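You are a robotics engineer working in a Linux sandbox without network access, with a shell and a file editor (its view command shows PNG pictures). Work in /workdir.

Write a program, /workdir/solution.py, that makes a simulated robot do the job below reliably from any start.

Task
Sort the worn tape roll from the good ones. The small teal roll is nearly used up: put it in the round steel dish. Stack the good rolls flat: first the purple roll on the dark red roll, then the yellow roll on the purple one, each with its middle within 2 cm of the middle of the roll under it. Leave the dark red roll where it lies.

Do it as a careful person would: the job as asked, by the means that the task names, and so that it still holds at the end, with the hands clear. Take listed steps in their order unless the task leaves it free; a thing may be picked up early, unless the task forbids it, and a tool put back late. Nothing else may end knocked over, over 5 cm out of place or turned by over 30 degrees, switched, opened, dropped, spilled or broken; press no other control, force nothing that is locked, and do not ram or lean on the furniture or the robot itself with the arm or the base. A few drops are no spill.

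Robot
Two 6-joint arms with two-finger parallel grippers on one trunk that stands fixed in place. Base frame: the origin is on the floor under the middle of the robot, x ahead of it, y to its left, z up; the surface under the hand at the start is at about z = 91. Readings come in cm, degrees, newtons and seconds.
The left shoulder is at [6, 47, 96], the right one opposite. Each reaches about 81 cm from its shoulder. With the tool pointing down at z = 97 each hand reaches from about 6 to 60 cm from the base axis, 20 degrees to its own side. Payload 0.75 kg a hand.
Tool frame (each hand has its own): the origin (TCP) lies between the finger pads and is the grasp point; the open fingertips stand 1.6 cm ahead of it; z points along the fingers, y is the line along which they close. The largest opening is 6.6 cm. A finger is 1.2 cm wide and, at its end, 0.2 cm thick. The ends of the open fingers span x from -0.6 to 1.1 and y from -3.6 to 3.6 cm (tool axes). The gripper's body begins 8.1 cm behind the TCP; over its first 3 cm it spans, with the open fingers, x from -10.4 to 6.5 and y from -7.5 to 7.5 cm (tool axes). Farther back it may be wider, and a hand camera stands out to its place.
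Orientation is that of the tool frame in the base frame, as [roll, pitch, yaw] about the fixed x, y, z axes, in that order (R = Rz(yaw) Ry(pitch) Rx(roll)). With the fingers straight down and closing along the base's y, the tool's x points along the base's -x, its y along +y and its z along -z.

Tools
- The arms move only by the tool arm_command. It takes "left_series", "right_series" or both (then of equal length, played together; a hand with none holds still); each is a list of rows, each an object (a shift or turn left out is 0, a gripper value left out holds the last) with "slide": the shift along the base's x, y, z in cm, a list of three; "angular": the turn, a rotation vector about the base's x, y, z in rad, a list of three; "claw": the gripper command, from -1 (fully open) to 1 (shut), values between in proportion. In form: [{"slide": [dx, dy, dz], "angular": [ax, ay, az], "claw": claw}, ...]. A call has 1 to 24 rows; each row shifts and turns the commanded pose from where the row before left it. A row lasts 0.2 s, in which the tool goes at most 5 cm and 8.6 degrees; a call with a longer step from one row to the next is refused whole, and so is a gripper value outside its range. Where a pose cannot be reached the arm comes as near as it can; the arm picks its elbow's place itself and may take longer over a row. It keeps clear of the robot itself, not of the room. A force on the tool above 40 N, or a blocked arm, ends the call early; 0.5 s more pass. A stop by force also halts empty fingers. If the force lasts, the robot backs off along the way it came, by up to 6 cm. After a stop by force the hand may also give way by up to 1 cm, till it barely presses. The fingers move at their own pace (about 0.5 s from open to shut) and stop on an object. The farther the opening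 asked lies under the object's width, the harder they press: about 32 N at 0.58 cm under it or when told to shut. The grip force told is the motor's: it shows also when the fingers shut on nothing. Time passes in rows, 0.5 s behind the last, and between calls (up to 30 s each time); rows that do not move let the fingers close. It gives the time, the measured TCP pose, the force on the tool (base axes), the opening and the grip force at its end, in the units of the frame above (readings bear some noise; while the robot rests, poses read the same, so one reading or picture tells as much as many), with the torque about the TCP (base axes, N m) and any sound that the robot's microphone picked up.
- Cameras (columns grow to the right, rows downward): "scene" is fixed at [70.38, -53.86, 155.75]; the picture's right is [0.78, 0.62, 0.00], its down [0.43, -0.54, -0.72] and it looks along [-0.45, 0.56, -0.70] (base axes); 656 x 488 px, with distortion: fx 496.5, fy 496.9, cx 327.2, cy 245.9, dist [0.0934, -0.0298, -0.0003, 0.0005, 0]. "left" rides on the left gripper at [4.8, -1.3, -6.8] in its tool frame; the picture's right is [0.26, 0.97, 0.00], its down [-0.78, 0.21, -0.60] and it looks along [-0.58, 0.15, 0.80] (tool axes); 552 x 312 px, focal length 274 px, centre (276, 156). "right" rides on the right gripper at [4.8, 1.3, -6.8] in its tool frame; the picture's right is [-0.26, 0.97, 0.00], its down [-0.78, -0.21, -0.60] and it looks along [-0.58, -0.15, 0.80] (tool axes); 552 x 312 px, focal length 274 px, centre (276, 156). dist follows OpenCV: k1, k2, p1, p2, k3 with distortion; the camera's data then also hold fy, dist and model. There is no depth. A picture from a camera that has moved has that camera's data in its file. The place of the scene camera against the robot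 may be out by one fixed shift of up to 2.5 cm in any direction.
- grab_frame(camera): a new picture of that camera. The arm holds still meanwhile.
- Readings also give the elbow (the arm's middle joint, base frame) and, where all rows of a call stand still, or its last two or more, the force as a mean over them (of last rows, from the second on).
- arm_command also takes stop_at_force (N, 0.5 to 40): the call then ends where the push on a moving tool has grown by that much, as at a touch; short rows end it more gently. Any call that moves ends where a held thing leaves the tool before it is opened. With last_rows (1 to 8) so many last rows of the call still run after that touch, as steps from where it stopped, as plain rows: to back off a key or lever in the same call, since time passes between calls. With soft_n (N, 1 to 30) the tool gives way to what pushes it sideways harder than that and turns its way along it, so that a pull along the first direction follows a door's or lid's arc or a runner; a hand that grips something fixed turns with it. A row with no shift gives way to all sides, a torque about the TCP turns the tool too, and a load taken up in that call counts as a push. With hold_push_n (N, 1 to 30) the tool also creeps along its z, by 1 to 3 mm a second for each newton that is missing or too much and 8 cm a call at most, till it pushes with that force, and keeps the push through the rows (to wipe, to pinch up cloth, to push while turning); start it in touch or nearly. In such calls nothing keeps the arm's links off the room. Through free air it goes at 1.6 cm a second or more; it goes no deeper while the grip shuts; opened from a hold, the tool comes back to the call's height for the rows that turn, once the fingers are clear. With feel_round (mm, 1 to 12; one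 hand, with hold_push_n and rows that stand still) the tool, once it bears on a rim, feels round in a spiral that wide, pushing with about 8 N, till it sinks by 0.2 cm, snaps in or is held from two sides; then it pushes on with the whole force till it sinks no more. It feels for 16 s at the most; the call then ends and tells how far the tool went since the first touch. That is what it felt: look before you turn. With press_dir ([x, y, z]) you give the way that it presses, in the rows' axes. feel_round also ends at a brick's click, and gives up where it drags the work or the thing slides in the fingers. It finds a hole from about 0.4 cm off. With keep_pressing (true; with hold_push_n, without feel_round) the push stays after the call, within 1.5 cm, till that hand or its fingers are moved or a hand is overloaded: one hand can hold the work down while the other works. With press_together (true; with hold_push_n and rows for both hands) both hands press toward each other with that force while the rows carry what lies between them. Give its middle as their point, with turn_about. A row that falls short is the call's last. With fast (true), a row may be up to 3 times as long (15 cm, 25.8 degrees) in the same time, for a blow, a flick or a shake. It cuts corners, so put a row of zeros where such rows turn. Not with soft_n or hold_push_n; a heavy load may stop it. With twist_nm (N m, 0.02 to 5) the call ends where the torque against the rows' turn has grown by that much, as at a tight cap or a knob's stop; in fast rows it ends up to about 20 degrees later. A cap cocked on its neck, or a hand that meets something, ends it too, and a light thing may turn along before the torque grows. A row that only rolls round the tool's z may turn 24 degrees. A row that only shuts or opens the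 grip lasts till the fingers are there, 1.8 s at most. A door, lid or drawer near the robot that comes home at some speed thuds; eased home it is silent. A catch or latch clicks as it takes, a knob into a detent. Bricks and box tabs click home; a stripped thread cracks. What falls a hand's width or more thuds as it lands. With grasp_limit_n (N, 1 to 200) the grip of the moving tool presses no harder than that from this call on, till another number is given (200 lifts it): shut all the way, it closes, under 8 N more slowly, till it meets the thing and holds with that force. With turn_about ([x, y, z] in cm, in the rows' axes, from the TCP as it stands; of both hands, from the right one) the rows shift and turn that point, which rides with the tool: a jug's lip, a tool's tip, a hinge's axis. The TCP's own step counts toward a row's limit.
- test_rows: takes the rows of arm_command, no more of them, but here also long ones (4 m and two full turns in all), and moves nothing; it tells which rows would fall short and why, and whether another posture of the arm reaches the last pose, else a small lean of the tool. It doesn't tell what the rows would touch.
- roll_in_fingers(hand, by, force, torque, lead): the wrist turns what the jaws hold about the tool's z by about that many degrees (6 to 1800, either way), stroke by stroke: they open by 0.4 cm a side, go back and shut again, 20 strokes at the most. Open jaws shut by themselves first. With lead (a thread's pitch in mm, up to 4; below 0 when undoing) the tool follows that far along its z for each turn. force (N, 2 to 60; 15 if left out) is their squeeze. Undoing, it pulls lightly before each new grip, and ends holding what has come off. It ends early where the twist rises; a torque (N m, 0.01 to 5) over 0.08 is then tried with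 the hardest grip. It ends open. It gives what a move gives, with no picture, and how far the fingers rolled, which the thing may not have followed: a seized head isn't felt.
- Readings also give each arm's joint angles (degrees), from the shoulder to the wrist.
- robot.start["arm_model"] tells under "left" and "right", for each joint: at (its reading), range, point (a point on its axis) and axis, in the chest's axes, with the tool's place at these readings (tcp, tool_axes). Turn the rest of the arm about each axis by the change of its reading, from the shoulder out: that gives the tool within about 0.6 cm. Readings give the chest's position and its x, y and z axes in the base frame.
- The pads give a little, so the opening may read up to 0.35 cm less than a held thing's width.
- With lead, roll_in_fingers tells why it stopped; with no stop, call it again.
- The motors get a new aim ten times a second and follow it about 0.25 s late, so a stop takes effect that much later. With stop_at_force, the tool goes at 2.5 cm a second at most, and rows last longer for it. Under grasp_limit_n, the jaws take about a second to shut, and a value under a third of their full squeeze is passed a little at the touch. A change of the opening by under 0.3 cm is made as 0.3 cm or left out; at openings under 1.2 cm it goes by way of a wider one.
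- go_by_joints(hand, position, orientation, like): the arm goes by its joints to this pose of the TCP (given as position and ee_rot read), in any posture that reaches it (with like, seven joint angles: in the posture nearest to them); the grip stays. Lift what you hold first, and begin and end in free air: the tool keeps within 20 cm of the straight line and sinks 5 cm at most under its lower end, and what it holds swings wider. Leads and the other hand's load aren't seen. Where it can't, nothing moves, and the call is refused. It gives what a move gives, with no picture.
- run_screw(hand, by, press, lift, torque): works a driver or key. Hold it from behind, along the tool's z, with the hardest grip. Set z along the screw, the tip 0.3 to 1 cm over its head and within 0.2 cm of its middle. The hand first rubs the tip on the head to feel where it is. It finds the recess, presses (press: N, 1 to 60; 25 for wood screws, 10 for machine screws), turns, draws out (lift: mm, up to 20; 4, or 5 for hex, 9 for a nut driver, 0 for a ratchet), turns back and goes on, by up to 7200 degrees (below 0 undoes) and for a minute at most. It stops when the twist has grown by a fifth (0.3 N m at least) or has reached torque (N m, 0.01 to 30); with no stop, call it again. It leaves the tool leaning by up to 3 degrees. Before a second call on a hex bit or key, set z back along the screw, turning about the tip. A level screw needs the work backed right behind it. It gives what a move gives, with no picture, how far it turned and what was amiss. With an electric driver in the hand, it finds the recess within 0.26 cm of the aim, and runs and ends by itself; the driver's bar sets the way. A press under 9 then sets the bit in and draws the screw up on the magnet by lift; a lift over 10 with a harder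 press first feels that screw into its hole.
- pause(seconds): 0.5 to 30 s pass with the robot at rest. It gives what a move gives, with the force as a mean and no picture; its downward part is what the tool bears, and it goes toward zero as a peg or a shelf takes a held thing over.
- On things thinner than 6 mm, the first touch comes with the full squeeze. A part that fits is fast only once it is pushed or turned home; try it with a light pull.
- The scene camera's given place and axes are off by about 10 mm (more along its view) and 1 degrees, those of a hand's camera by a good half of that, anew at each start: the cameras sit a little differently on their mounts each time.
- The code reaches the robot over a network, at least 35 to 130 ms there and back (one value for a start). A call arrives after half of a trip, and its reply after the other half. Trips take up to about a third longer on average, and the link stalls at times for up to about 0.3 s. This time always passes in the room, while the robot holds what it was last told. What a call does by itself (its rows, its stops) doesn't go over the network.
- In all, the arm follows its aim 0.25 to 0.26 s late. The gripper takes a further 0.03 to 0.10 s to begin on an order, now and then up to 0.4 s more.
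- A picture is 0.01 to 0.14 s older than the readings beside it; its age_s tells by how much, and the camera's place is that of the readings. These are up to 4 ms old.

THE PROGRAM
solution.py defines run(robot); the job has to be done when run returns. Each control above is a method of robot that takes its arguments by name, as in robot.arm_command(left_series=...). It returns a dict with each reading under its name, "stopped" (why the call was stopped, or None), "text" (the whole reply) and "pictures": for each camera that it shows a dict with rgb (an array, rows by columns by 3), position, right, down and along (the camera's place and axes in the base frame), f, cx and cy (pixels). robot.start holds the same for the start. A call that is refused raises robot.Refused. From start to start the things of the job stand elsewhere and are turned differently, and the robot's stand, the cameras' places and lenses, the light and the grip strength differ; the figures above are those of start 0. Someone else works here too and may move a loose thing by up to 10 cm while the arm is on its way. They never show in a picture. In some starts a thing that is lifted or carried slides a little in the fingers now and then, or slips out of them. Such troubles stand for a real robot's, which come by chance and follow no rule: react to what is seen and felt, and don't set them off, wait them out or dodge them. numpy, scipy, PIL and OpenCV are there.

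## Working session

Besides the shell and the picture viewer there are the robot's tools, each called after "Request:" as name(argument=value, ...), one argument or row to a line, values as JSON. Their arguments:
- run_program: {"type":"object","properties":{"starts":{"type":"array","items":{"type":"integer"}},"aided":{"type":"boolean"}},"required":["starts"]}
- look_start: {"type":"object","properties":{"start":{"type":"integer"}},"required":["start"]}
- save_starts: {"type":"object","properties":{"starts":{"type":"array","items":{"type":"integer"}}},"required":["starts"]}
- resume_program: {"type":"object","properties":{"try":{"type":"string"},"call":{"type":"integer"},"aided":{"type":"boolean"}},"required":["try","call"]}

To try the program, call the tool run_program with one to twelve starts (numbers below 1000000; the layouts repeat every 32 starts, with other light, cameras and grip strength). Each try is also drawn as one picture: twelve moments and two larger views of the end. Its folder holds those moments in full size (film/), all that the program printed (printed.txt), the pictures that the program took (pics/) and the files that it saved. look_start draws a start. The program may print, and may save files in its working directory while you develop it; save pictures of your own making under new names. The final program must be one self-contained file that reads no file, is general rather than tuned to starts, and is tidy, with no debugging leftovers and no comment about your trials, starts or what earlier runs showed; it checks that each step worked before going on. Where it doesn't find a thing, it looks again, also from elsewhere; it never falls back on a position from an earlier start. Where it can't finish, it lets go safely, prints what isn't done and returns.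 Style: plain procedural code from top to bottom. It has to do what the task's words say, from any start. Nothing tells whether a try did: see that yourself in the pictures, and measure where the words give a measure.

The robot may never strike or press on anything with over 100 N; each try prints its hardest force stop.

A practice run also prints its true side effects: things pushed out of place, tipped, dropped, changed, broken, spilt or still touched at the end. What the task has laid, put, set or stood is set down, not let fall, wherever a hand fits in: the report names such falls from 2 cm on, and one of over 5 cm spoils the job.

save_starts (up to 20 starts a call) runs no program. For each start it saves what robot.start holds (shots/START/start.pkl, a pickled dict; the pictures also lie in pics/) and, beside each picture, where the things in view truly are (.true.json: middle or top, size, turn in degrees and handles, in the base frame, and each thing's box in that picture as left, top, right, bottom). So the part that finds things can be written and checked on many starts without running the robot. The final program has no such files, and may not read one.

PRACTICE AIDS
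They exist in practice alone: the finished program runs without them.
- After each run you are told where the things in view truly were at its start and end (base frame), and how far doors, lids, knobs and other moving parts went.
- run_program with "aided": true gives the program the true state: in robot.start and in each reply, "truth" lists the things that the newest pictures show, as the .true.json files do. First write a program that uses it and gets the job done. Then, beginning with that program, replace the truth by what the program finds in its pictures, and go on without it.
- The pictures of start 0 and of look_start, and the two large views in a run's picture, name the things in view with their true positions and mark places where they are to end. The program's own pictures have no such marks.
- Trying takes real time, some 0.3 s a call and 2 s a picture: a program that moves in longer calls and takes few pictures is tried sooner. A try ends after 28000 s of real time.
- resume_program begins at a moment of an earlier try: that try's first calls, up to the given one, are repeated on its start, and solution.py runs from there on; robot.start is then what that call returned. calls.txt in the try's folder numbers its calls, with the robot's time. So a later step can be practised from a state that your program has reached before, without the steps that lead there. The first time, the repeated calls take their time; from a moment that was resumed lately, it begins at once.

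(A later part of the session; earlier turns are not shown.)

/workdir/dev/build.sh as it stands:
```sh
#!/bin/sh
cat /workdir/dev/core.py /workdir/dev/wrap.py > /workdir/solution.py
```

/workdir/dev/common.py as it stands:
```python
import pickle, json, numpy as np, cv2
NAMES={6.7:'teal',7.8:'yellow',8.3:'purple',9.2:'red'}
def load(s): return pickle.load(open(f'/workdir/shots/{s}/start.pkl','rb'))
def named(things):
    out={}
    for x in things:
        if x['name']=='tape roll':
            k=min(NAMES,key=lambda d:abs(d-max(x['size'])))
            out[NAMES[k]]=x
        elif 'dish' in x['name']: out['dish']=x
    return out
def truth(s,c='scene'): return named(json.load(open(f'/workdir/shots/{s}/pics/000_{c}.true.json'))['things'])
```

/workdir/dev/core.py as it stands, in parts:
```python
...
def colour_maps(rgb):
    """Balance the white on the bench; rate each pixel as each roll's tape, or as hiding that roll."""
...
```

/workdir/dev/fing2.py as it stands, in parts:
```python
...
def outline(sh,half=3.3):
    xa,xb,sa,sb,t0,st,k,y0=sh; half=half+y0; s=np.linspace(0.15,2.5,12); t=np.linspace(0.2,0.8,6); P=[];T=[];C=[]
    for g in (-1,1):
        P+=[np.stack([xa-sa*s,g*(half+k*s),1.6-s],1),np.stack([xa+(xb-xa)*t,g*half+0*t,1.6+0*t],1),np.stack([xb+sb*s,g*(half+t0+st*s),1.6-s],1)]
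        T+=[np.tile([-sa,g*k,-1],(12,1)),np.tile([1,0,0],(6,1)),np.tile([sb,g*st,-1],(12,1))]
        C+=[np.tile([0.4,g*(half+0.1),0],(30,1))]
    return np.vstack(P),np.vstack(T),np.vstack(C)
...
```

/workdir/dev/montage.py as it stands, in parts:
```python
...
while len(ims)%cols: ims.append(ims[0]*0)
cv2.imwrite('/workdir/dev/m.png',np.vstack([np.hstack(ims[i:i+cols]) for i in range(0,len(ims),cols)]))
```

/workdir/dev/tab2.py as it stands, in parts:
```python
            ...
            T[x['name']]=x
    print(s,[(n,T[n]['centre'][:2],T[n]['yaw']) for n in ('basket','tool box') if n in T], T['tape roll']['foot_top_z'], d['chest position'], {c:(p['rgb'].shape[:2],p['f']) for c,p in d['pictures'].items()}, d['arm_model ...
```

```bash
cd /workdir && ls -la runs/003_start0 runs/004_start0 | grep -v png; find / -name "log.pkl" 2>/dev/null; ls runs/004_start0/pics | grep png | tail -75 | tr '\n' ' '; sed -n 270,300p runs/004_start0/calls.txt | cut -c1-250; cat runs/004_start0/pics/025_right.json; df -h /workdir
```

```text
runs/003_start0:
total 11676
drwxr-xr-x 4 agent agent     4096 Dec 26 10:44 .
drwxr-xr-x 4 agent agent     4096 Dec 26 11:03 ..
-rw-r--r-- 1 agent agent      813 Jan  1  1970 calls.txt
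drwxr-xr-x 2 agent agent     4096 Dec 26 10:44 film
-rw-r--r-- 1 agent agent 10752492 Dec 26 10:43 log.pkl
drwxr-xr-x 2 agent agent     4096 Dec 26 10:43 pics
-rw-r--r-- 1 agent agent     6601 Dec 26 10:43 printed.txt
-rw-r--r-- 1 agent agent     2843 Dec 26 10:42 solution.py

runs/004_start0:
total 1328
drwxr-xr-x 4 agent agent    4096 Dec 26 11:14 .
drwxr-xr-x 4 agent agent    4096 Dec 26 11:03 ..
-rw-r--r-- 1 agent agent    9619 Jan  1  1970 calls.txt
drwxr-xr-x 2 agent agent    4096 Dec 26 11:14 film
drwxr-xr-x 2 agent agent   12288 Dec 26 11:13 pics
-rw-r--r-- 1 agent agent   23950 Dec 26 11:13 printed.txt
-rw-r--r-- 1 agent agent   38636 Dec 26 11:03 solution.py
/workdir/runs/003_start0/log.pkl
194_left.png 198_left.png 199_right.png 211_right.png 213_right.png 216_right.png 220_right.png 225_right.png 229_right.png 230_left.png 231_scene.png 237_left.png 239_right.png 242_right.png 244_right.png 249_right.png 252_right.png 256_right.png 257_left.png 258_scene.png 266_left.png 268_right.png 271_right.png 274_right.png 278_right.png 282_right.png 287_right.png 288_left.png 289_scene.png 298_left.png 300_right.png 302_right.png 308_right.png 312_right.png 318_right.png 319_left.png 320_scene.png 331_left.png 333_right.png 336_right.png 338_right.png 342_right.png 345_right.png 349_right.png 350_left.png 351_scene.png 360_left.png 362_right.png 364_right.png 370_right.png 375_right.png 379_right.png 383_right.png 384_left.png 385_scene.png 394_left.png 396_right.png 398_right.png 400_right.png 407_right.png 410_right.png 414_right.png 415_left.png 416_scene.png 423_left.png 425_right.png 427_right.png 430_right.png 435_right.png 439_right.png 442_right.png 443_left.png 444_scene.png 450_left.png 452_right.png 270 290.8 s arm_command
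271 292.1 s arm_command
272 292.8 s arm_command
273 292.9 s grab_frame
274 294.2 s arm_command
275 295.5 s arm_command
276 296.5 s arm_command
277 296.5 s grab_frame
278 297.5 s arm_command
279 298.9 s arm_command
280 299.6 s arm_command
281 300.4 s arm_command
282 302.4 s arm_command
283 302.4 s grab_frame
284 302.5 s grab_frame
285 302.9 s grab_frame
286 304.3 s arm_command
287 306.0 s arm_command
288 307.0 s arm_command
289 307.9 s arm_command
290 308.9 s arm_command
291 309.8 s arm_command
292 310.8 s arm_command
293 312.2 s arm_command
294 313.0 s arm_command
295 315.4 s arm_command
296 315.4 s grab_frame
297 317.8 s arm_command
298 317.9 s grab_frame
299 319.9 s arm_command
300 319.9 s grab_frame
{"position": [35.82, -4.88, 117.95], "right": [0.9416, -0.2523, -0.2233], "down": [-0.3243, -0.8583, -0.3976], "along": [-0.0914, 0.4467, -0.89], "f": 274.5, "cx": 276.0, "cy": 156.0, "age_s": 0.105}Filesystem      Size  Used Avail Use% Mounted on
/dev/vda        252G  1.5G   80G   2% /
```

```bash
cd /workdir && cat > dev/mont.py <<'EOF'
import sys, cv2, numpy as np, glob
run=sys.argv[1]; names=sys.argv[2:]
ims=[]
for n in names:
    f=glob.glob(f'/workdir/runs/{run}*/pics/{int(n):03d}_*.png')[0]
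    im=cv2.imread(f)
    if im.shape[0]!=312:
        s=312/im.shape[0]; im=cv2.resize(im,None,fx=s,fy=s,interpolation=cv2.INTER_AREA); im=cv2.copyMakeBorder(im,0,312-im.shape[0],0,552-im.shape[1],cv2.BORDER_CONSTANT)
    cv2.putText(im,f.split('/')[-1],(5,18),0,0.6,(0,0,255),2); ims.append(im)
while len(ims)%3: ims.append(np.zeros_like(ims[0]))
cv2.imwrite('/workdir/dev/m.png',np.vstack([np.hstack(ims[i:i+3]) for i in range(0,len(ims),3)]))
EOF
python3 dev/mont.py 004 24 25 39 229 230 237 239 271 274 278 282 287
```

```text
(no output)
```

View /workdir/dev/m.png

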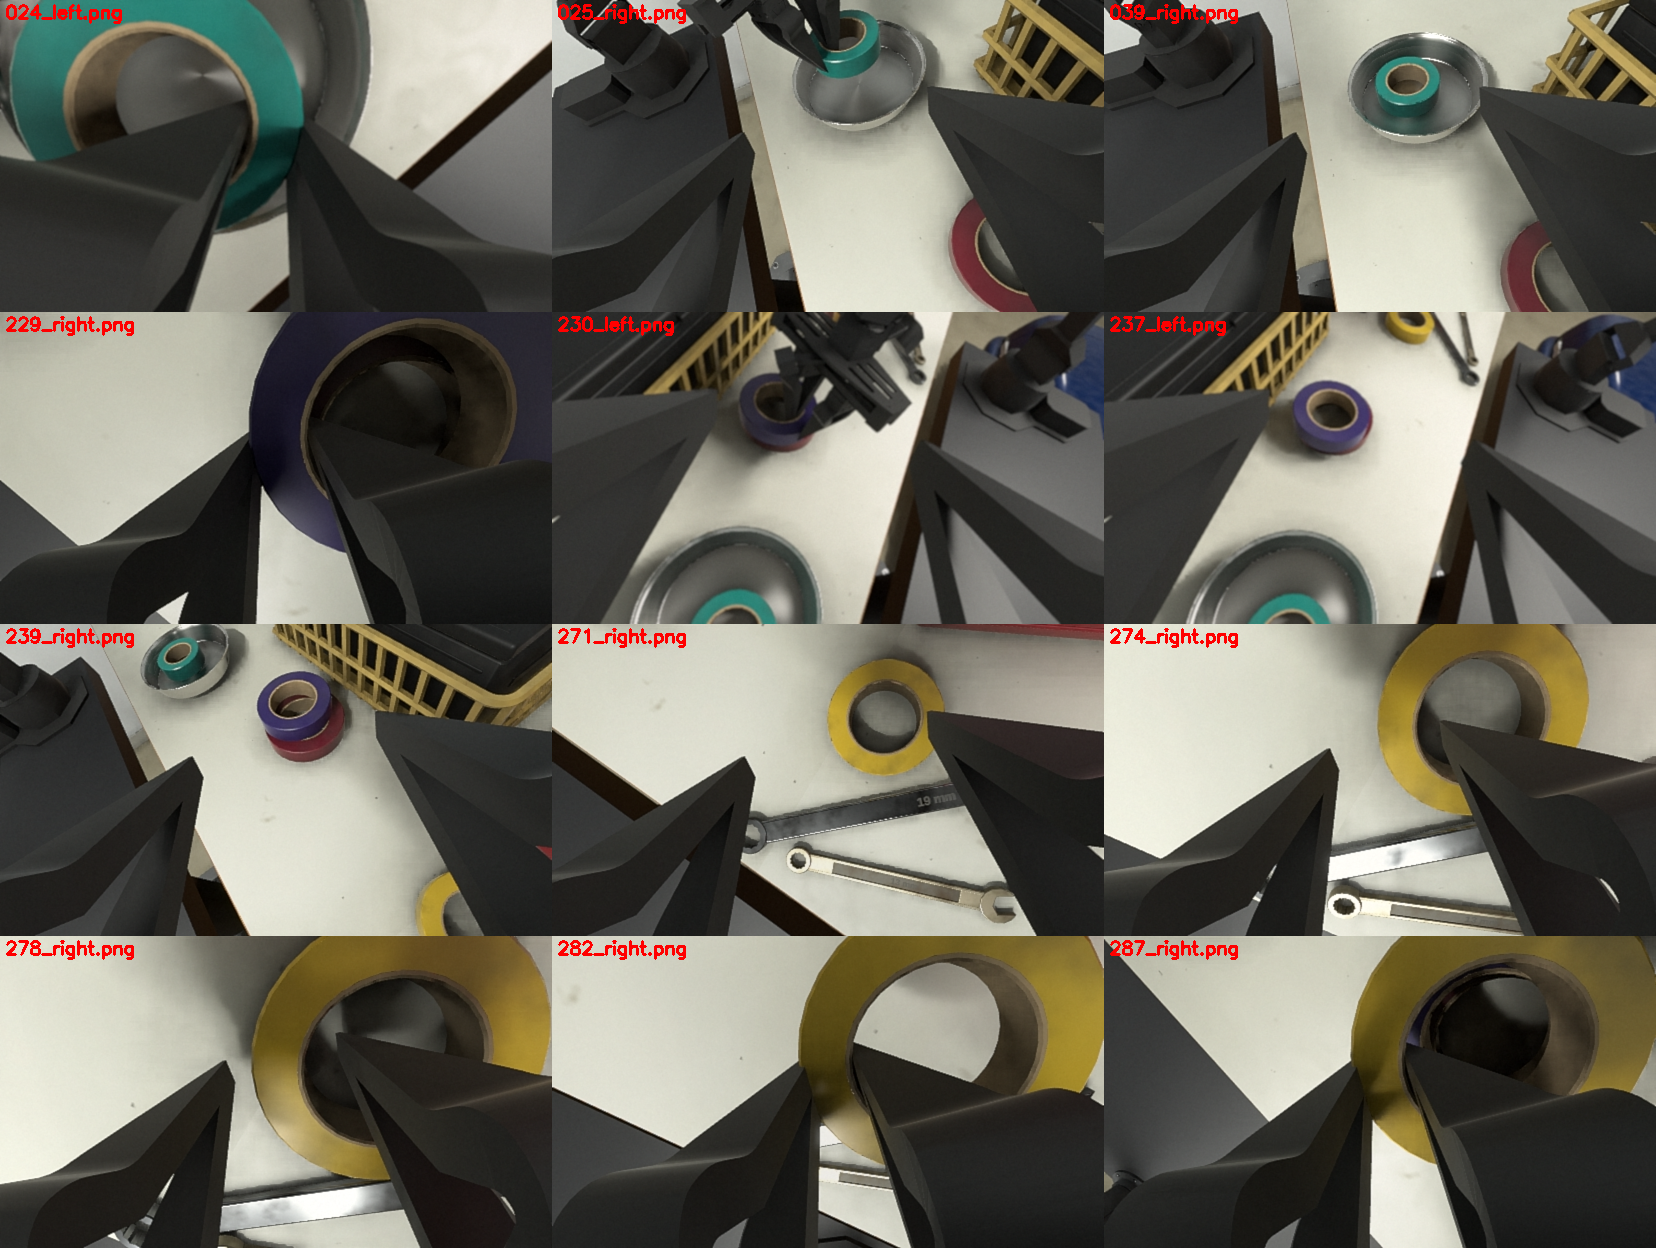

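```bash
cd /workdir && python3 dev/mont.py 004 288 289 298 300 302 308 312 318 319 320 331 333
```

```text
(no output)
```

View /workdir/dev/m.png

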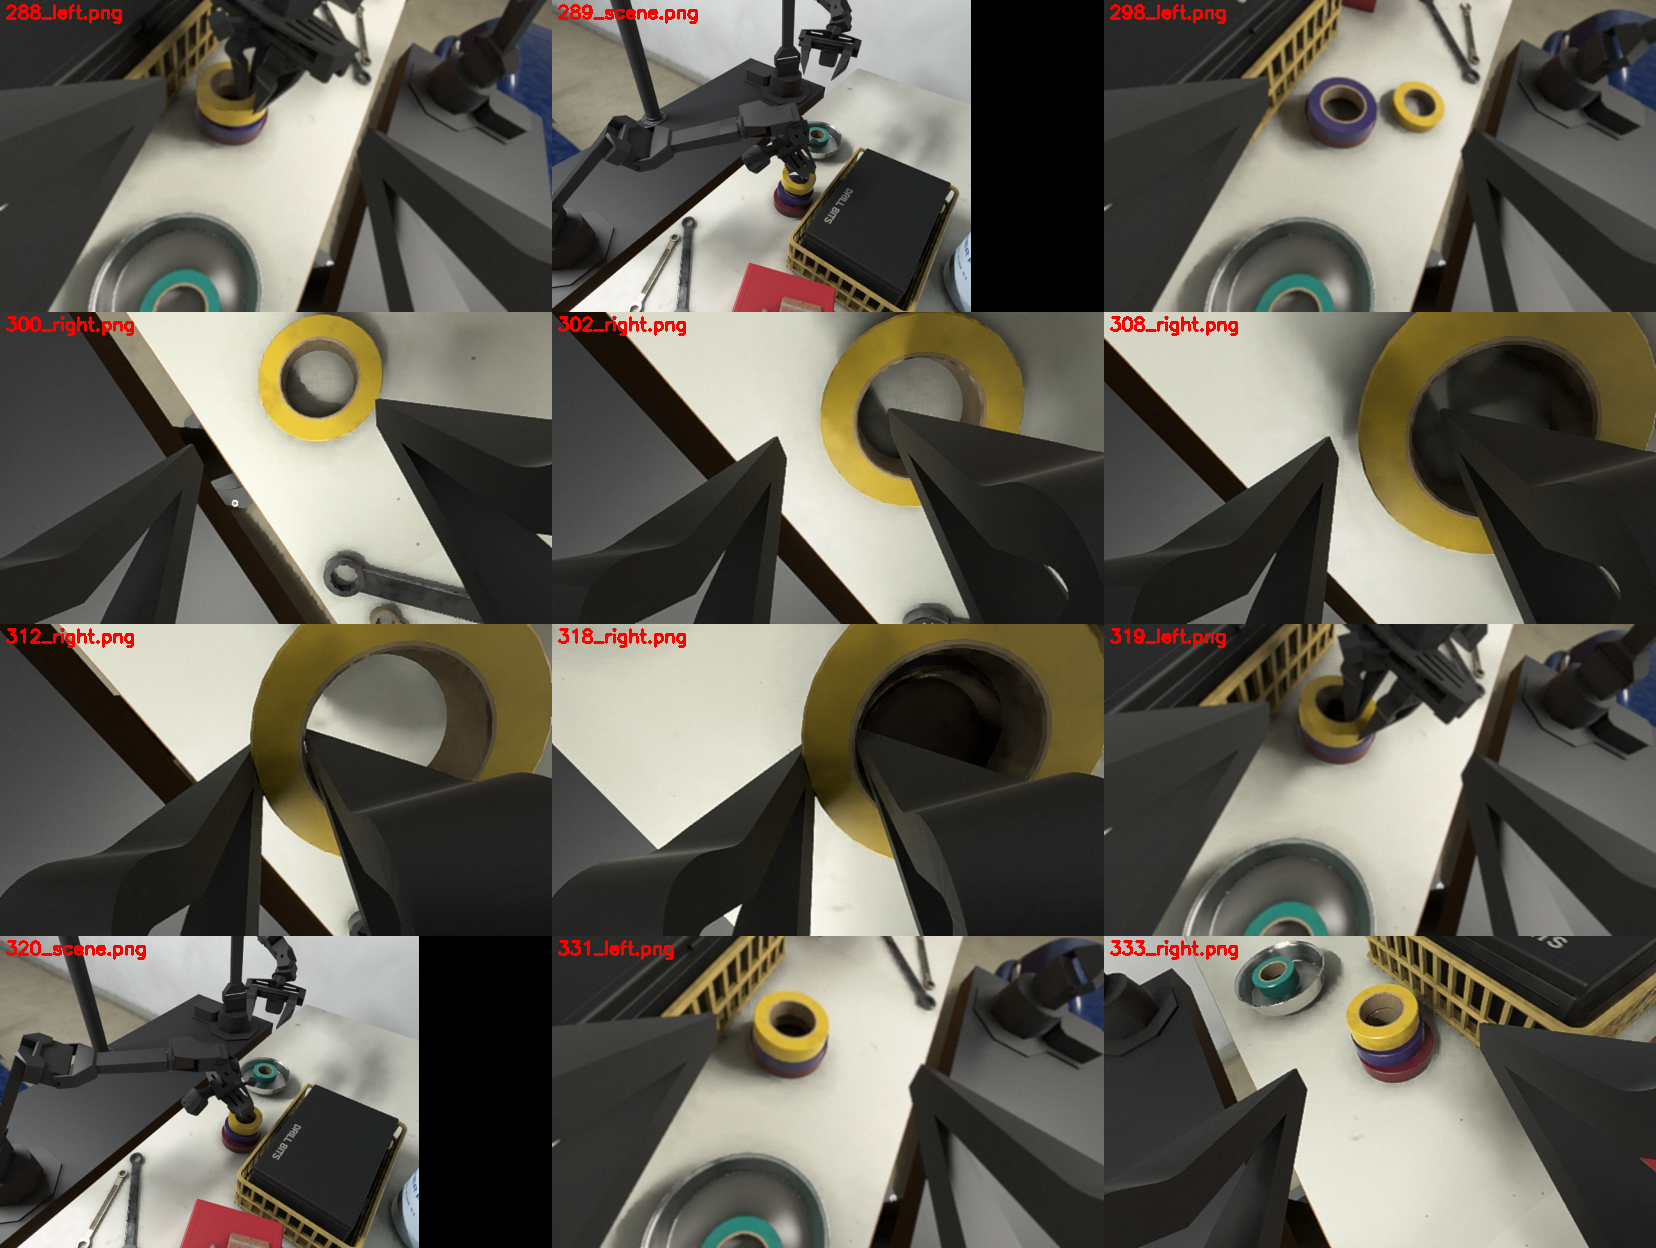

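```bash
cd /workdir && cat > solution.py <<'EOF'
import numpy as np
def show(r, tag):
    print(tag, r.get('time'), r.get('right_position'), r.get('right_ee_rot'), r.get('right_opening'), r.get('right_wrist_force'), r.get('right_joint angles'))
def look(robot):
    for c in ('right', 'left'):
        r = robot.grab_frame(camera=c)
        print([(t['centre'], t['tilt']) for t in r.get('truth', []) if t['name'] == 'tape roll' and abs(max(t['size']) - 7.8) < 0.2])
def run(robot):
    show(robot.start, 'start'); look(robot)
    show(robot.arm_command(right_series=[{'claw': 1 - 6 / 6.6}] * 2), 'open'); look(robot)
    for i in range(3):
        show(robot.arm_command(right_series=[{'slide': [0, 0, 1.25]}] * (1 if i < 2 else 2)), 'rise'); look(robot)
EOF
sed -n 250,266p runs/004_start0/calls.txt
```

```text
250 270.5 s arm_command
251 272.2 s arm_command
252 274.2 s arm_command
253 274.2 s grab_frame
254 274.5 s grab_frame
255 274.9 s grab_frame
256 276.3 s arm_command
257 277.3 s arm_command
258 278.2 s arm_command
259 279.2 s arm_command
260 280.1 s arm_command
261 281.3 s arm_command
262 282.3 s arm_command
263 284.9 s arm_command
264 284.9 s grab_frame
265 287.3 s arm_command
266 287.4 s grab_frame
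```

Request:
resume_program(
  try="004_start0",
  call=260,
  aided=true,
)

```text
start 0: the program ran to its end; ended at 284 s after 14 calls; force stops 0; side effects: none; picture: runs/005_start0/film.png
truly, at the start (base frame, cm): tape roll middle [29.2, -2.2, 92.2], turned -90.0 degrees; steel parts dish middle [39.7, 16.9, 93.1], turned -47.0 degrees; tape roll middle [38.3, -19.2, 92.2], turned -12.0 degrees; tape roll middle [44.9, -5.4, 92.2], turned 6.0 degrees; tape roll middle [43.1, -31.4, 92.2], turned -104.0 degrees; 19 mm wrench middle [36.7, -34.6, 91.4], turned -46.0 degrees; 13 mm wrench middle [32.7, -38.9, 91.4], turned -68.0 degrees; tool box lid middle [62.7, -38.6, 101.1], turned to -0.0 degrees (shut 0.0, open 105.0); sanding block middle [65.5, -37.0, 103.5], turned -66.0 degrees; tool box middle [62.8, -38.5, 95.6], turned -68.0 degrees; work lamp middle [39.3, -60.8, 96.4], turned -66.0 degrees; drill bit case lid middle [64.5, -3.5, 103.2], turned to -0.0 degrees (shut 0.0, open 105.0); second drawer middle [46.1, -3.9, 75.7], slid to 0.0 (shut 0.0, open 42.0); drill bit case middle [64.5, -3.5, 96.9], turned -88.0 degrees; basket middle [64.5, -3.5, 96.2], turned -88.0 degrees
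truly, at the end (base frame, cm): tape roll middle [37.5, 18.2, 93.6], turned -90.0 degrees; steel parts dish middle [38.2, 16.8, 93.1], turned -50.0 degrees; tape roll middle [44.8, -4.4, 94.6], turned -1.0 degrees; tape roll middle [44.9, -5.4, 92.2], turned 6.0 degrees; tape roll middle [44.8, -3.3, 97.0], turned -69.0 degrees; drill bit case lid middle [64.5, -3.5, 103.2], turned to -0.0 degrees (shut 0.0, open 105.0); drill bit case middle [64.5, -3.5, 96.9], turned -88.0 degrees; basket middle [64.5, -3.5, 96.2], turned -88.0 degrees; 19 mm wrench middle [36.7, -34.6, 91.4], turned -46.0 degrees; 13 mm wrench middle [32.7, -38.9, 91.4], turned -68.0 degrees; tool box lid middle [62.7, -38.6, 101.1], turned to -0.0 degrees (shut 0.0, open 105.0); sanding block middle [65.5, -37.0, 103.5], turned -66.0 degrees; tool box middle [62.8, -38.5, 95.6], turned -68.0 degrees
truly, parts that move: tool box lid turns from 0 (shut) to 105 (open) degrees: -0 at the start, -0 to -0 on the way, -0 at the end; drill bit case lid turns from 0 (shut) to 105 (open) degrees: -0 at the start, -0 to -0 on the way, -0 at the end; second drawer slides from 0 (shut) to 420 (open) mm: 0 at the start, 0 to 0 on the way, 0 at the end; first drawer slides from 0 (shut) to 420 (open) mm: 0 at the start, 0 to 0 on the way, 0 at the end
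start 280.1 [42.13, -3.28, 97.94] [-168.5, -9.5, 68.5] 1.37 [15.6, 17.8, 15.3] [45.4, 44.9, 0.0, 37.1, 14.4, 93.7, 157.4]
[([44.8, -3.3, 97.0], 1)]
[([44.8, -3.3, 97.0], 0)]
open 281.4 [42.15, -3.31, 97.86] [-168.5, -9.4, 68.5] 2.98 [0.5, 2.8, 3.3] [45.4, 44.9, 0.0, 37.2, 14.3, 93.7, 157.4]
[([44.8, -3.3, 97.0], 0)]
[([44.8, -3.3, 97.0], 0)]
rise 282.3 [42.06, -3.4, 98.97] [-168.4, -9.1, 68.6] 2.98 [-21.3, -20.4, -8.0] [45.4, 45.6, 0.0, 33.8, 14.4, 96.7, 158.0]
[([44.8, -3.3, 97.0], 0)]
[([44.8, -3.3, 97.0], 0)]
rise 283.2 [42.1, -3.37, 100.25] [-168.5, -9.1, 68.6] 2.98 [-20.9, -19.1, -8.8] [45.4, 47.4, 0.0, 27.8, 14.5, 100.6, 159.0]
[([44.8, -3.3, 97.0], 0)]
[([44.8, -3.3, 97.0], 0)]
rise 284.3 [42.14, -3.4, 102.14] [-168.8, -9.6, 68.5] 2.98 [-5.4, -6.7, 0.1] [45.4, 52.5, 0.0, 14.0, 14.9, 108.4, 161.3]
[([44.8, -3.3, 97.0], 0)]
[([44.8, -3.3, 97.0], 0)]
```

```bash
cd /workdir/dev && cat > ov.py <<'EOF'
import sys, json, glob, cv2, numpy as np
import core as S
def pic(run,n):
    f=glob.glob(f'/workdir/runs/{run}*/pics/{int(n):03d}_*.png')[0]
    p=json.load(open(f[:-4]+'.json')); p['rgb']=cv2.imread(f)[:,:,::-1].copy(); return p,f.split('_')[-1][:-4]
if __name__=='__main__':
    rows=[]
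    for a in sys.argv[2:]:
        n,name=a.split(':')
        p,src=pic(sys.argv[1],n); m=S.colour_maps(p['rgb'])
        im=(np.clip(m['image'],0,1)*255).astype(np.uint8)[:,:,::-1]
        t=np.dstack([m['hidden'][name]*120,m['tape'][name]*255,m['tape'][name]*255]).astype(np.uint8)
        hsv=cv2.cvtColor(m['image'],cv2.COLOR_RGB2HSV)
        s=cv2.applyColorMap((np.clip(hsv[...,1],0,1)*255).astype(np.uint8),cv2.COLORMAP_JET)
        rows.append(np.hstack([im,t,s]))
    cv2.imwrite('m.png',np.vstack(rows))
EOF
python3 ov.py 004 278:yellow 288:purple 230:purple 39:teal
```

```text
(no output)
```

View /workdir/dev/m.png

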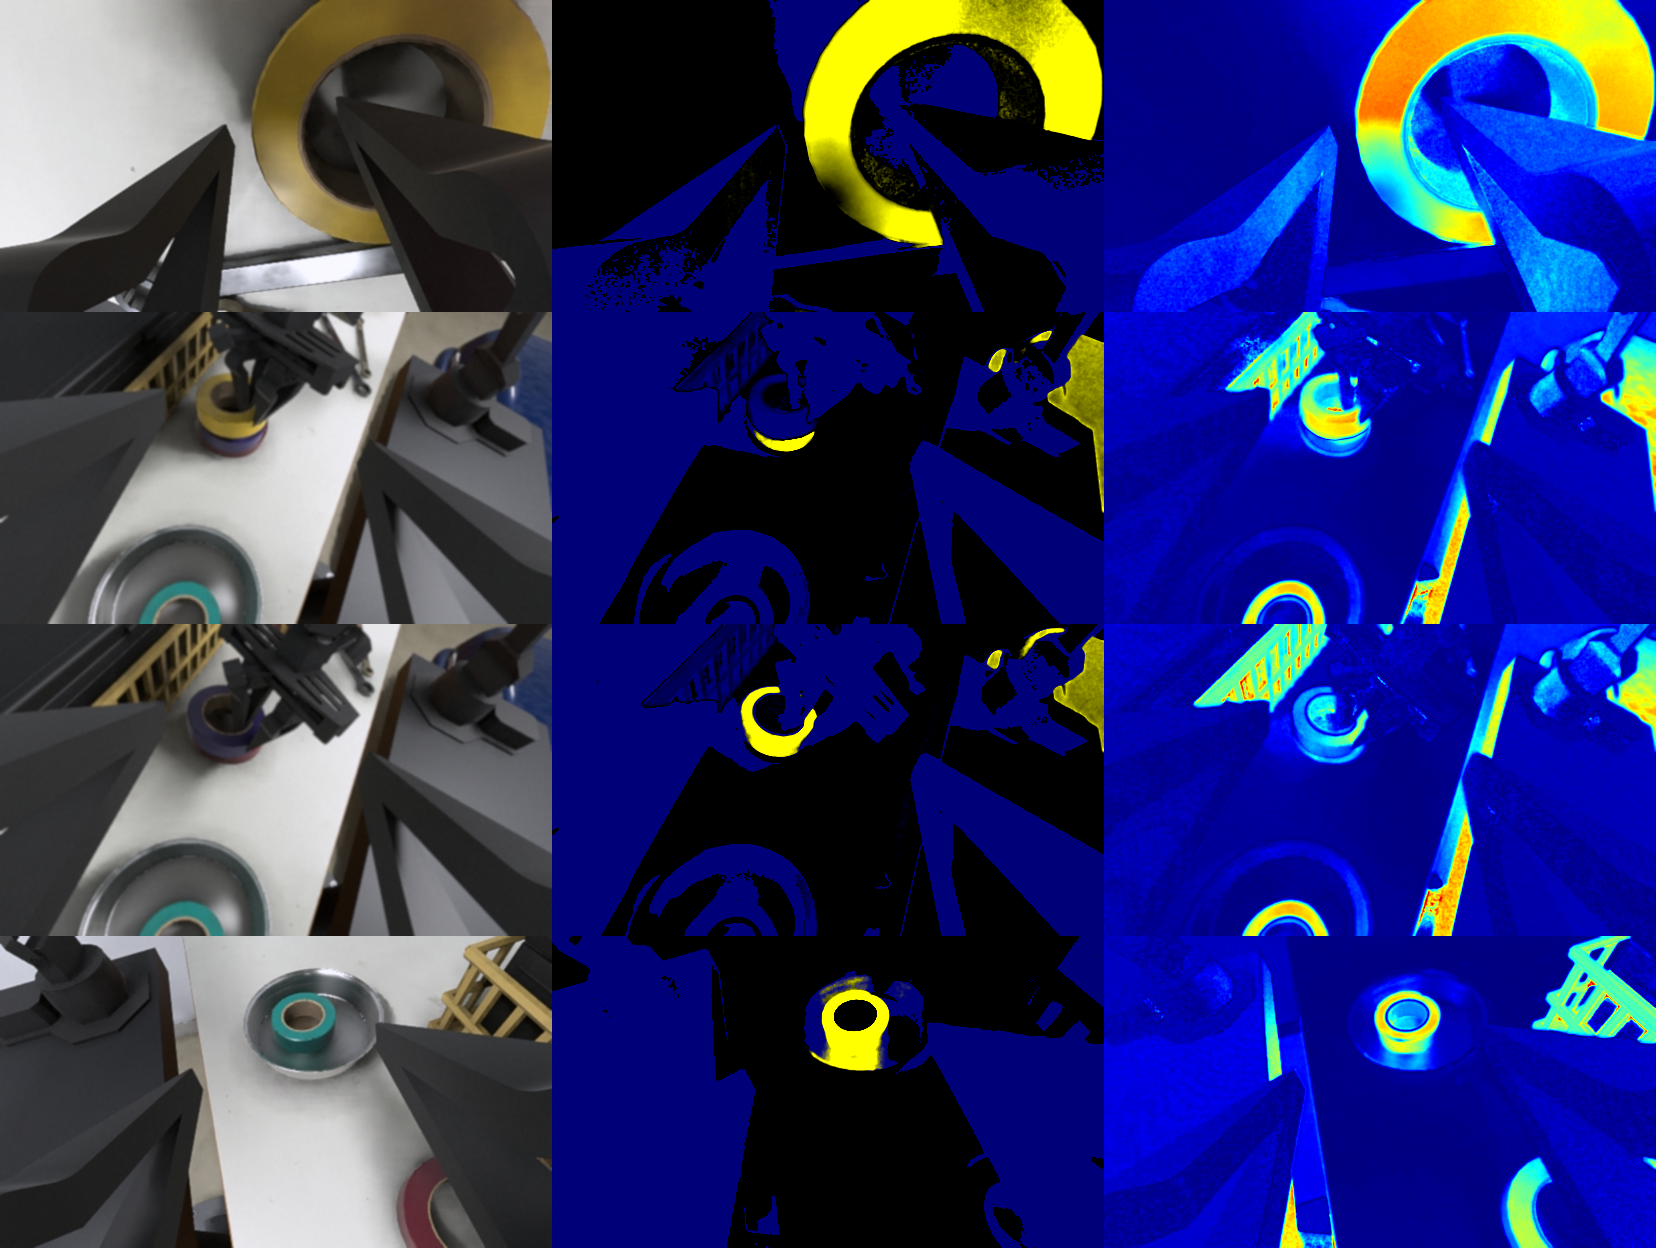

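```bash
cd /workdir && cp dev/core.py dev/core_v1.py && cat > dev/core.py <<'EOF'
"""Put the teal tape roll in the steel dish; stack purple on dark red, then yellow on purple.

Each roll is pinched by its wall, one finger in its hole. The hand works with its camera on the
far side and leans back towards its shoulder, which keeps its body off the things behind the
rolls. While one hand sets a roll down, the other one watches from the side. Every sighting
refines both the map of the things and the errors of the cameras' and hands' stated poses.

Lengths are in cm, angles in degrees. A thing's pose is [x, y, z of its top, tilt about x, about y].
"""
import cv2
import numpy as np
from scipy.spatial.transform import Rotation

TABLE = 91.0
HEIGHT = 2.4
CARD = 0.2
# Radii of the tape and of its card core, and the tape's colour. Later rolls may hide earlier ones.
ROLLS = {
    "red": {"outer": 4.89, "core": 3.23, "hue": 352, "spread": 22, "pale": 0.20},
    "purple": {"outer": 4.42, "core": 2.93, "hue": 252, "spread": 28, "pale": 0.15},
    "yellow": {"outer": 4.13, "core": 2.59, "hue": 48, "spread": 11, "pale": 0.40},
    "teal": {"outer": 3.51, "core": 2.35, "hue": 175, "spread": 28, "pale": 0.14},
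}
DISH_RADIUS, DISH_HEIGHT, DISH_FLOOR = 7.5, 4.2, 1.4
DISH_CIRCLES = ((7.5, 4.3), (7.15, 3.6), (6.15, 0.8))
THINGS = ("dish", *ROLLS)
# Each roll, what it is to lie on, and how far off the middle of that it may be left.
STEPS = (("teal", "dish", 3.2), ("purple", "red", 1.4), ("yellow", "purple", 1.4))
ATTEMPTS = 24

SIDE = {"right": 1, "left": -1}
OTHER = {"right": "left", "left": "right"}
FULL_OPENING = 6.6
FINGERTIP = np.array([0.4, 0.0, 1.6])
# The corners at the end of an open finger, and the directions in which its edges run back from them.
FINGER_CORNERS = np.array([[-0.1, 3.28, 1.6], [0.89, 3.44, 1.6], [0.89, 3.28, 1.6]])
FINGER_EDGES = np.array([[-0.338, 0.087, -1], [0.207, 0.417, -1], [0.207, 0.087, -1]])
WRIST, ARM_REACH = 20.0, 59.8
SKEWS = (20, 45, 70)
LEANS = (15, 20, 25, 29, 32, 35, 38)

# Where each camera's six errors and each thing's place lie in the filter, and the errors' spread.
SLOTS = {source: 6 * i + np.arange(6) for i, source in enumerate(("scene", *SIDE))}
SLOTS.update({name: 18 + 2 * i + np.arange(2) for i, name in enumerate(THINGS)})
SCENE_SPREAD, HAND_SPREAD = np.repeat([2.2, 1.0], 3), np.repeat([0.6, 3.0], 3)

UP = np.array([0.0, 0.0, 1.0])
ANGLES = np.linspace(0, 2 * np.pi, 72, endpoint=False)
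CIRCLE = np.column_stack([np.cos(ANGLES), np.sin(ANGLES), np.zeros(72)])
CELL = 0.25
GRID_X, GRID_Y = np.meshgrid(np.arange(12, 76, CELL), np.arange(-54, 54, CELL), indexing="ij")


class GiveUp(Exception):
    """The job cannot be carried on."""


class Slipped(Exception):
    """The held roll has left the fingers."""


# ---------------------------------------------------------------- geometry

def turn(degrees):
    return cv2.Rodrigues(np.radians(np.asarray(degrees, float)))[0]


def turn_vector(matrix):
    return np.degrees(Rotation.from_matrix(matrix).as_rotvec())


def tilt_matrix(pose, most=90):
    return turn(np.r_[pose[3:] * min(1, most / (np.hypot(*pose[3:]) + 1e-9)), 0])


def roll_pose(top, up):
    axis = np.cross(UP, up)
    size = np.linalg.norm(axis)
    return np.r_[top, axis[:2] * np.degrees(np.arctan2(size, up[2])) / max(size, 1e-9)]


def apart(a, b):
    return float(np.hypot(a[0] - b[0], a[1] - b[1]))


def radius_of(name):
    return DISH_RADIUS if name == "dish" else ROLLS[name]["outer"]


def wall_of(name):
    return ROLLS[name]["outer"] - ROLLS[name]["core"] + CARD


def solve(residuals, x, scale):
    """Gauss-Newton steps with Cauchy weights against stray residuals. Gives x and its covariance."""
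    for _ in range(3):
        r = residuals(x)
        slopes = np.column_stack([(residuals(x + d) - r) * 1e3 for d in 1e-3 * np.eye(len(x))])
        weighted = slopes.T / (1 + (r / scale) ** 2)
        covariance = np.linalg.inv(weighted @ slopes + 1e-6 * np.eye(len(x)))
        x = x - covariance @ weighted @ r
    return x, covariance


# ---------------------------------------------------------------- pictures

def camera_of(picture):
    u, _, v = np.linalg.svd(np.array([picture["right"], picture["down"], picture["along"]], float))
    return {"at": np.array(picture["position"], float), "axes": u @ v,
            "focus": np.array([picture["f"], picture.get("fy", picture["f"])]),
            "middle": np.array([picture["cx"], picture["cy"]]) - 0.5,
            "dist": np.array(picture.get("dist", np.zeros(5)), float)}


def corrected(camera, pivot, error):
    """The camera shifted by error[:3] and turned about the pivot by error[3:]."""
    spin = turn(error[3:])
    return dict(camera, at=pivot + error[:3] + spin @ (camera["at"] - pivot), axes=camera["axes"] @ spin.T)


def project(camera, points):
    q = (points - camera["at"]) @ camera["axes"].T
    depth = np.maximum(q[..., 2], 0.01)
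    x, y = q[..., 0] / depth, q[..., 1] / depth
    if camera["dist"].any():
        k1, k2, p1, p2, k3 = camera["dist"]
        r2 = np.minimum(x * x + y * y, 1.5)
        gain = 1 + r2 * (k1 + r2 * (k2 + r2 * k3))
        x, y = (x * gain + 2 * p1 * x * y + p2 * (r2 + 2 * x * x),
                y * gain + 2 * p2 * x * y + p1 * (r2 + 2 * y * y))
    return np.stack([x, y], -1) * camera["focus"] + camera["middle"]


def sample(image, pixels, outside=0):
    return cv2.remap(image, np.clip(pixels, -99, 9999).astype(np.float32), None, cv2.INTER_LINEAR,
                     borderMode=cv2.BORDER_CONSTANT, borderValue=outside)


def edge_normals(camera, points, along, outward):
    """Pixels of outline points, and the unit normals there that point out of the thing."""
    pixels = project(camera, points)
    tangent = project(camera, points + 0.05 * along) - pixels
    normals = np.column_stack([tangent[:, 1], -tangent[:, 0]])
    normals /= np.linalg.norm(normals, axis=1, keepdims=True) + 1e-9
    sense = ((project(camera, points + 0.05 * outward) - pixels) * normals).sum(1)
    return pixels, normals * np.where(sense < 0, -1, 1)[:, None]


def colour_maps(rgb, fingers=0.0):
    """Balance the white on the bench; rate each pixel as each roll's tape, or as hiding that roll."""
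    image = cv2.GaussianBlur(rgb.astype(np.float32) / 255, (0, 0), 0.7)
    some = image[::4, ::4].reshape(-1, 3)
    high, low = some.max(1), some.min(1)
    pale = some[(high > 0.35) & (high < 0.97) & (high - low < 0.3 * high)]
    white = 0.7
    if len(pale) > 100:
        image = image / np.median(pale / pale.mean(1, keepdims=True), 0)
        white = float(np.percentile(pale.max(1), 60))
    hue, saturation, value = cv2.split(cv2.cvtColor(image, cv2.COLOR_RGB2HSV))
    strong = np.clip((saturation * value - 0.02) / 0.03, 0, 1) * (1 - fingers)
    cover = np.maximum(((value < 0.45 * white) & (saturation < 0.16)).astype(np.float32), fingers)
    maps = {"image": image, "light": value / white, "saturation": saturation, "tape": {}, "hidden": {}}
    for name in reversed(ROLLS):
        roll = ROLLS[name]
        off = np.abs((hue - roll["hue"] + 180) % 360 - 180) / roll["spread"]
        tape = np.clip((1.3 - off) / 0.6, 0, 1) * np.clip((saturation / roll["pale"] - 0.6) / 0.8, 0, 1) * strong
        maps["tape"][name], maps["hidden"][name] = tape, cover * (1 - tape)
        cover = np.maximum(cover, tape)
    return maps


def mount_shift(mount, maps):
    """How far a hand's camera sits from its stated place, from the outline of the open fingers."""
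    back, across = np.linspace(0.15, 2.5, 12)[:, None], np.linspace(0.2, 0.8, 6)[:, None]
    points, along, outward = [], [], []
    for mirror in np.array([[1, 1, 1], [1, -1, 1]]):
        for start, way, out, steps in ((FINGER_CORNERS[0], FINGER_EDGES[0], [-1, 0, 0], back),
                                       (FINGER_CORNERS[0], [0.99, 0, 0], [0, 0, 1], across),
                                       (FINGER_CORNERS[1], FINGER_EDGES[1], [1, 0, 0], back)):
            points.append((start + steps * way) * mirror)
            along.append(np.tile(way * mirror, (len(steps), 1)))
            outward.append(np.tile(out, (len(steps), 1)))
    points = np.vstack(points)
    normals = edge_normals(mount, points, np.vstack(along), np.vstack(outward))[1]
    brightness = np.minimum(maps["light"] + np.minimum(maps["saturation"], 0.4) * 0.5, 0.6).astype(np.float32)
    shift = np.zeros(3)
    for step, count, width in ((0.15, 12, 4), (0.04, 5, 2)):
        offsets = np.arange(-count, count + 1) * step
        shifts = shift + np.stack(np.meshgrid(offsets, offsets, offsets), -1).reshape(-1, 3)
        pixels = project(mount, points - shifts[:, None])
        contrast = (sample(brightness, pixels + width * normals) - sample(brightness, pixels - width * normals)).mean(1)
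        shift = shifts[contrast.argmax()]
    return shift


def finger_mask(mount, opening, shape):
    """The pixels of a hand's picture that its own fingers cover."""
    mask = np.zeros(shape, np.float32)
    corners = np.vstack([FINGER_CORNERS, FINGER_CORNERS + 6 * FINGER_EDGES]) - [0, (FULL_OPENING - opening) / 2, 0]
    for mirror in ([1, 1, 1], [1, -1, 1]):
        pixels = project(mount, corners * mirror - mount["shift"])
        cv2.fillConvexPoly(mask, cv2.convexHull(pixels.round().astype(np.int32)), 1)
    return cv2.dilate(mask, np.ones((7, 7)))


# ---------------------------------------------------------------- finding rolls and the dish

def roll_outline(camera, name, pose, near=None):
    """The roll's silhouette and the edge of its core; near tells where its wall faces the camera."""
    tilt = tilt_matrix(pose)
    out = CIRCLE @ tilt.T
    rim = pose[:3] + ROLLS[name]["outer"] * out
    if near is None:
        near = ((camera["at"] - rim) * out).sum(1) > 0
    return np.vstack([rim - HEIGHT * np.outer(near, tilt[:, 2]), pose[:3] + ROLLS[name]["core"] * out]), near


def roll_edges(camera, maps, name, pose, reach):
    """Look for the end of the tape's colour within reach pixels of each point of the outline."""
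    points, near = roll_outline(camera, name, pose)
    out = CIRCLE @ tilt_matrix(pose).T
    along = np.tile(np.roll(out, -18, axis=0), (2, 1))
    pixels, normals = edge_normals(camera, points, along, np.vstack([out, -out]))
    offsets = np.arange(-reach - 3, reach + 3.01, 0.5)
    lines = pixels[:, None] + offsets[:, None] * normals[:, None]
    hidden = sample(maps["hidden"][name], lines, 1) > 0.5
    sums = np.cumsum(sample(maps["tape"][name], lines), 1)
    i = np.arange(6, len(offsets) - 6)
    drop = (sums[:, i - 1] - sums[:, i - 6] - sums[:, i + 5] + sums[:, i]) / 5
    best = np.argmax(drop - 0.15 * np.abs(offsets[i]) / reach, 1)
    rows, at = np.arange(len(pixels)), i[best]
    found = (drop[rows, best] > 0.45) & ~hidden[rows, at + 6]
    colours = sample(maps["image"], lines)[rows[:, None], at[:, None] + np.arange(-5, 6)]
    change = (np.diff(colours, axis=1) ** 2).sum(2) ** 2 + 1e-14
    offset = offsets[at] + change @ (np.arange(10) - 4.5) * 0.5 / change.sum(1)
    middle = len(offsets) // 2
    in_view = ~hidden[:, middle - 6] & ~hidden[:, middle + 6]
    return {"near": near, "found": found, "normals": normals[found], "in_view": in_view,
            "pixels": (pixels + offset[:, None] * normals)[found]}


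def edge_errors(camera, name, pose, edges):
    points = roll_outline(camera, name, pose, edges["near"])[0][edges["found"]]
    return ((project(camera, points) - edges["pixels"]) * edges["normals"]).sum(1)


def sight_noise(camera, pose, across, along, tilt):
    """A sighting's covariance; its errors across and along the line of sight grow with the range."""
    ray = pose[:3] - camera["at"]
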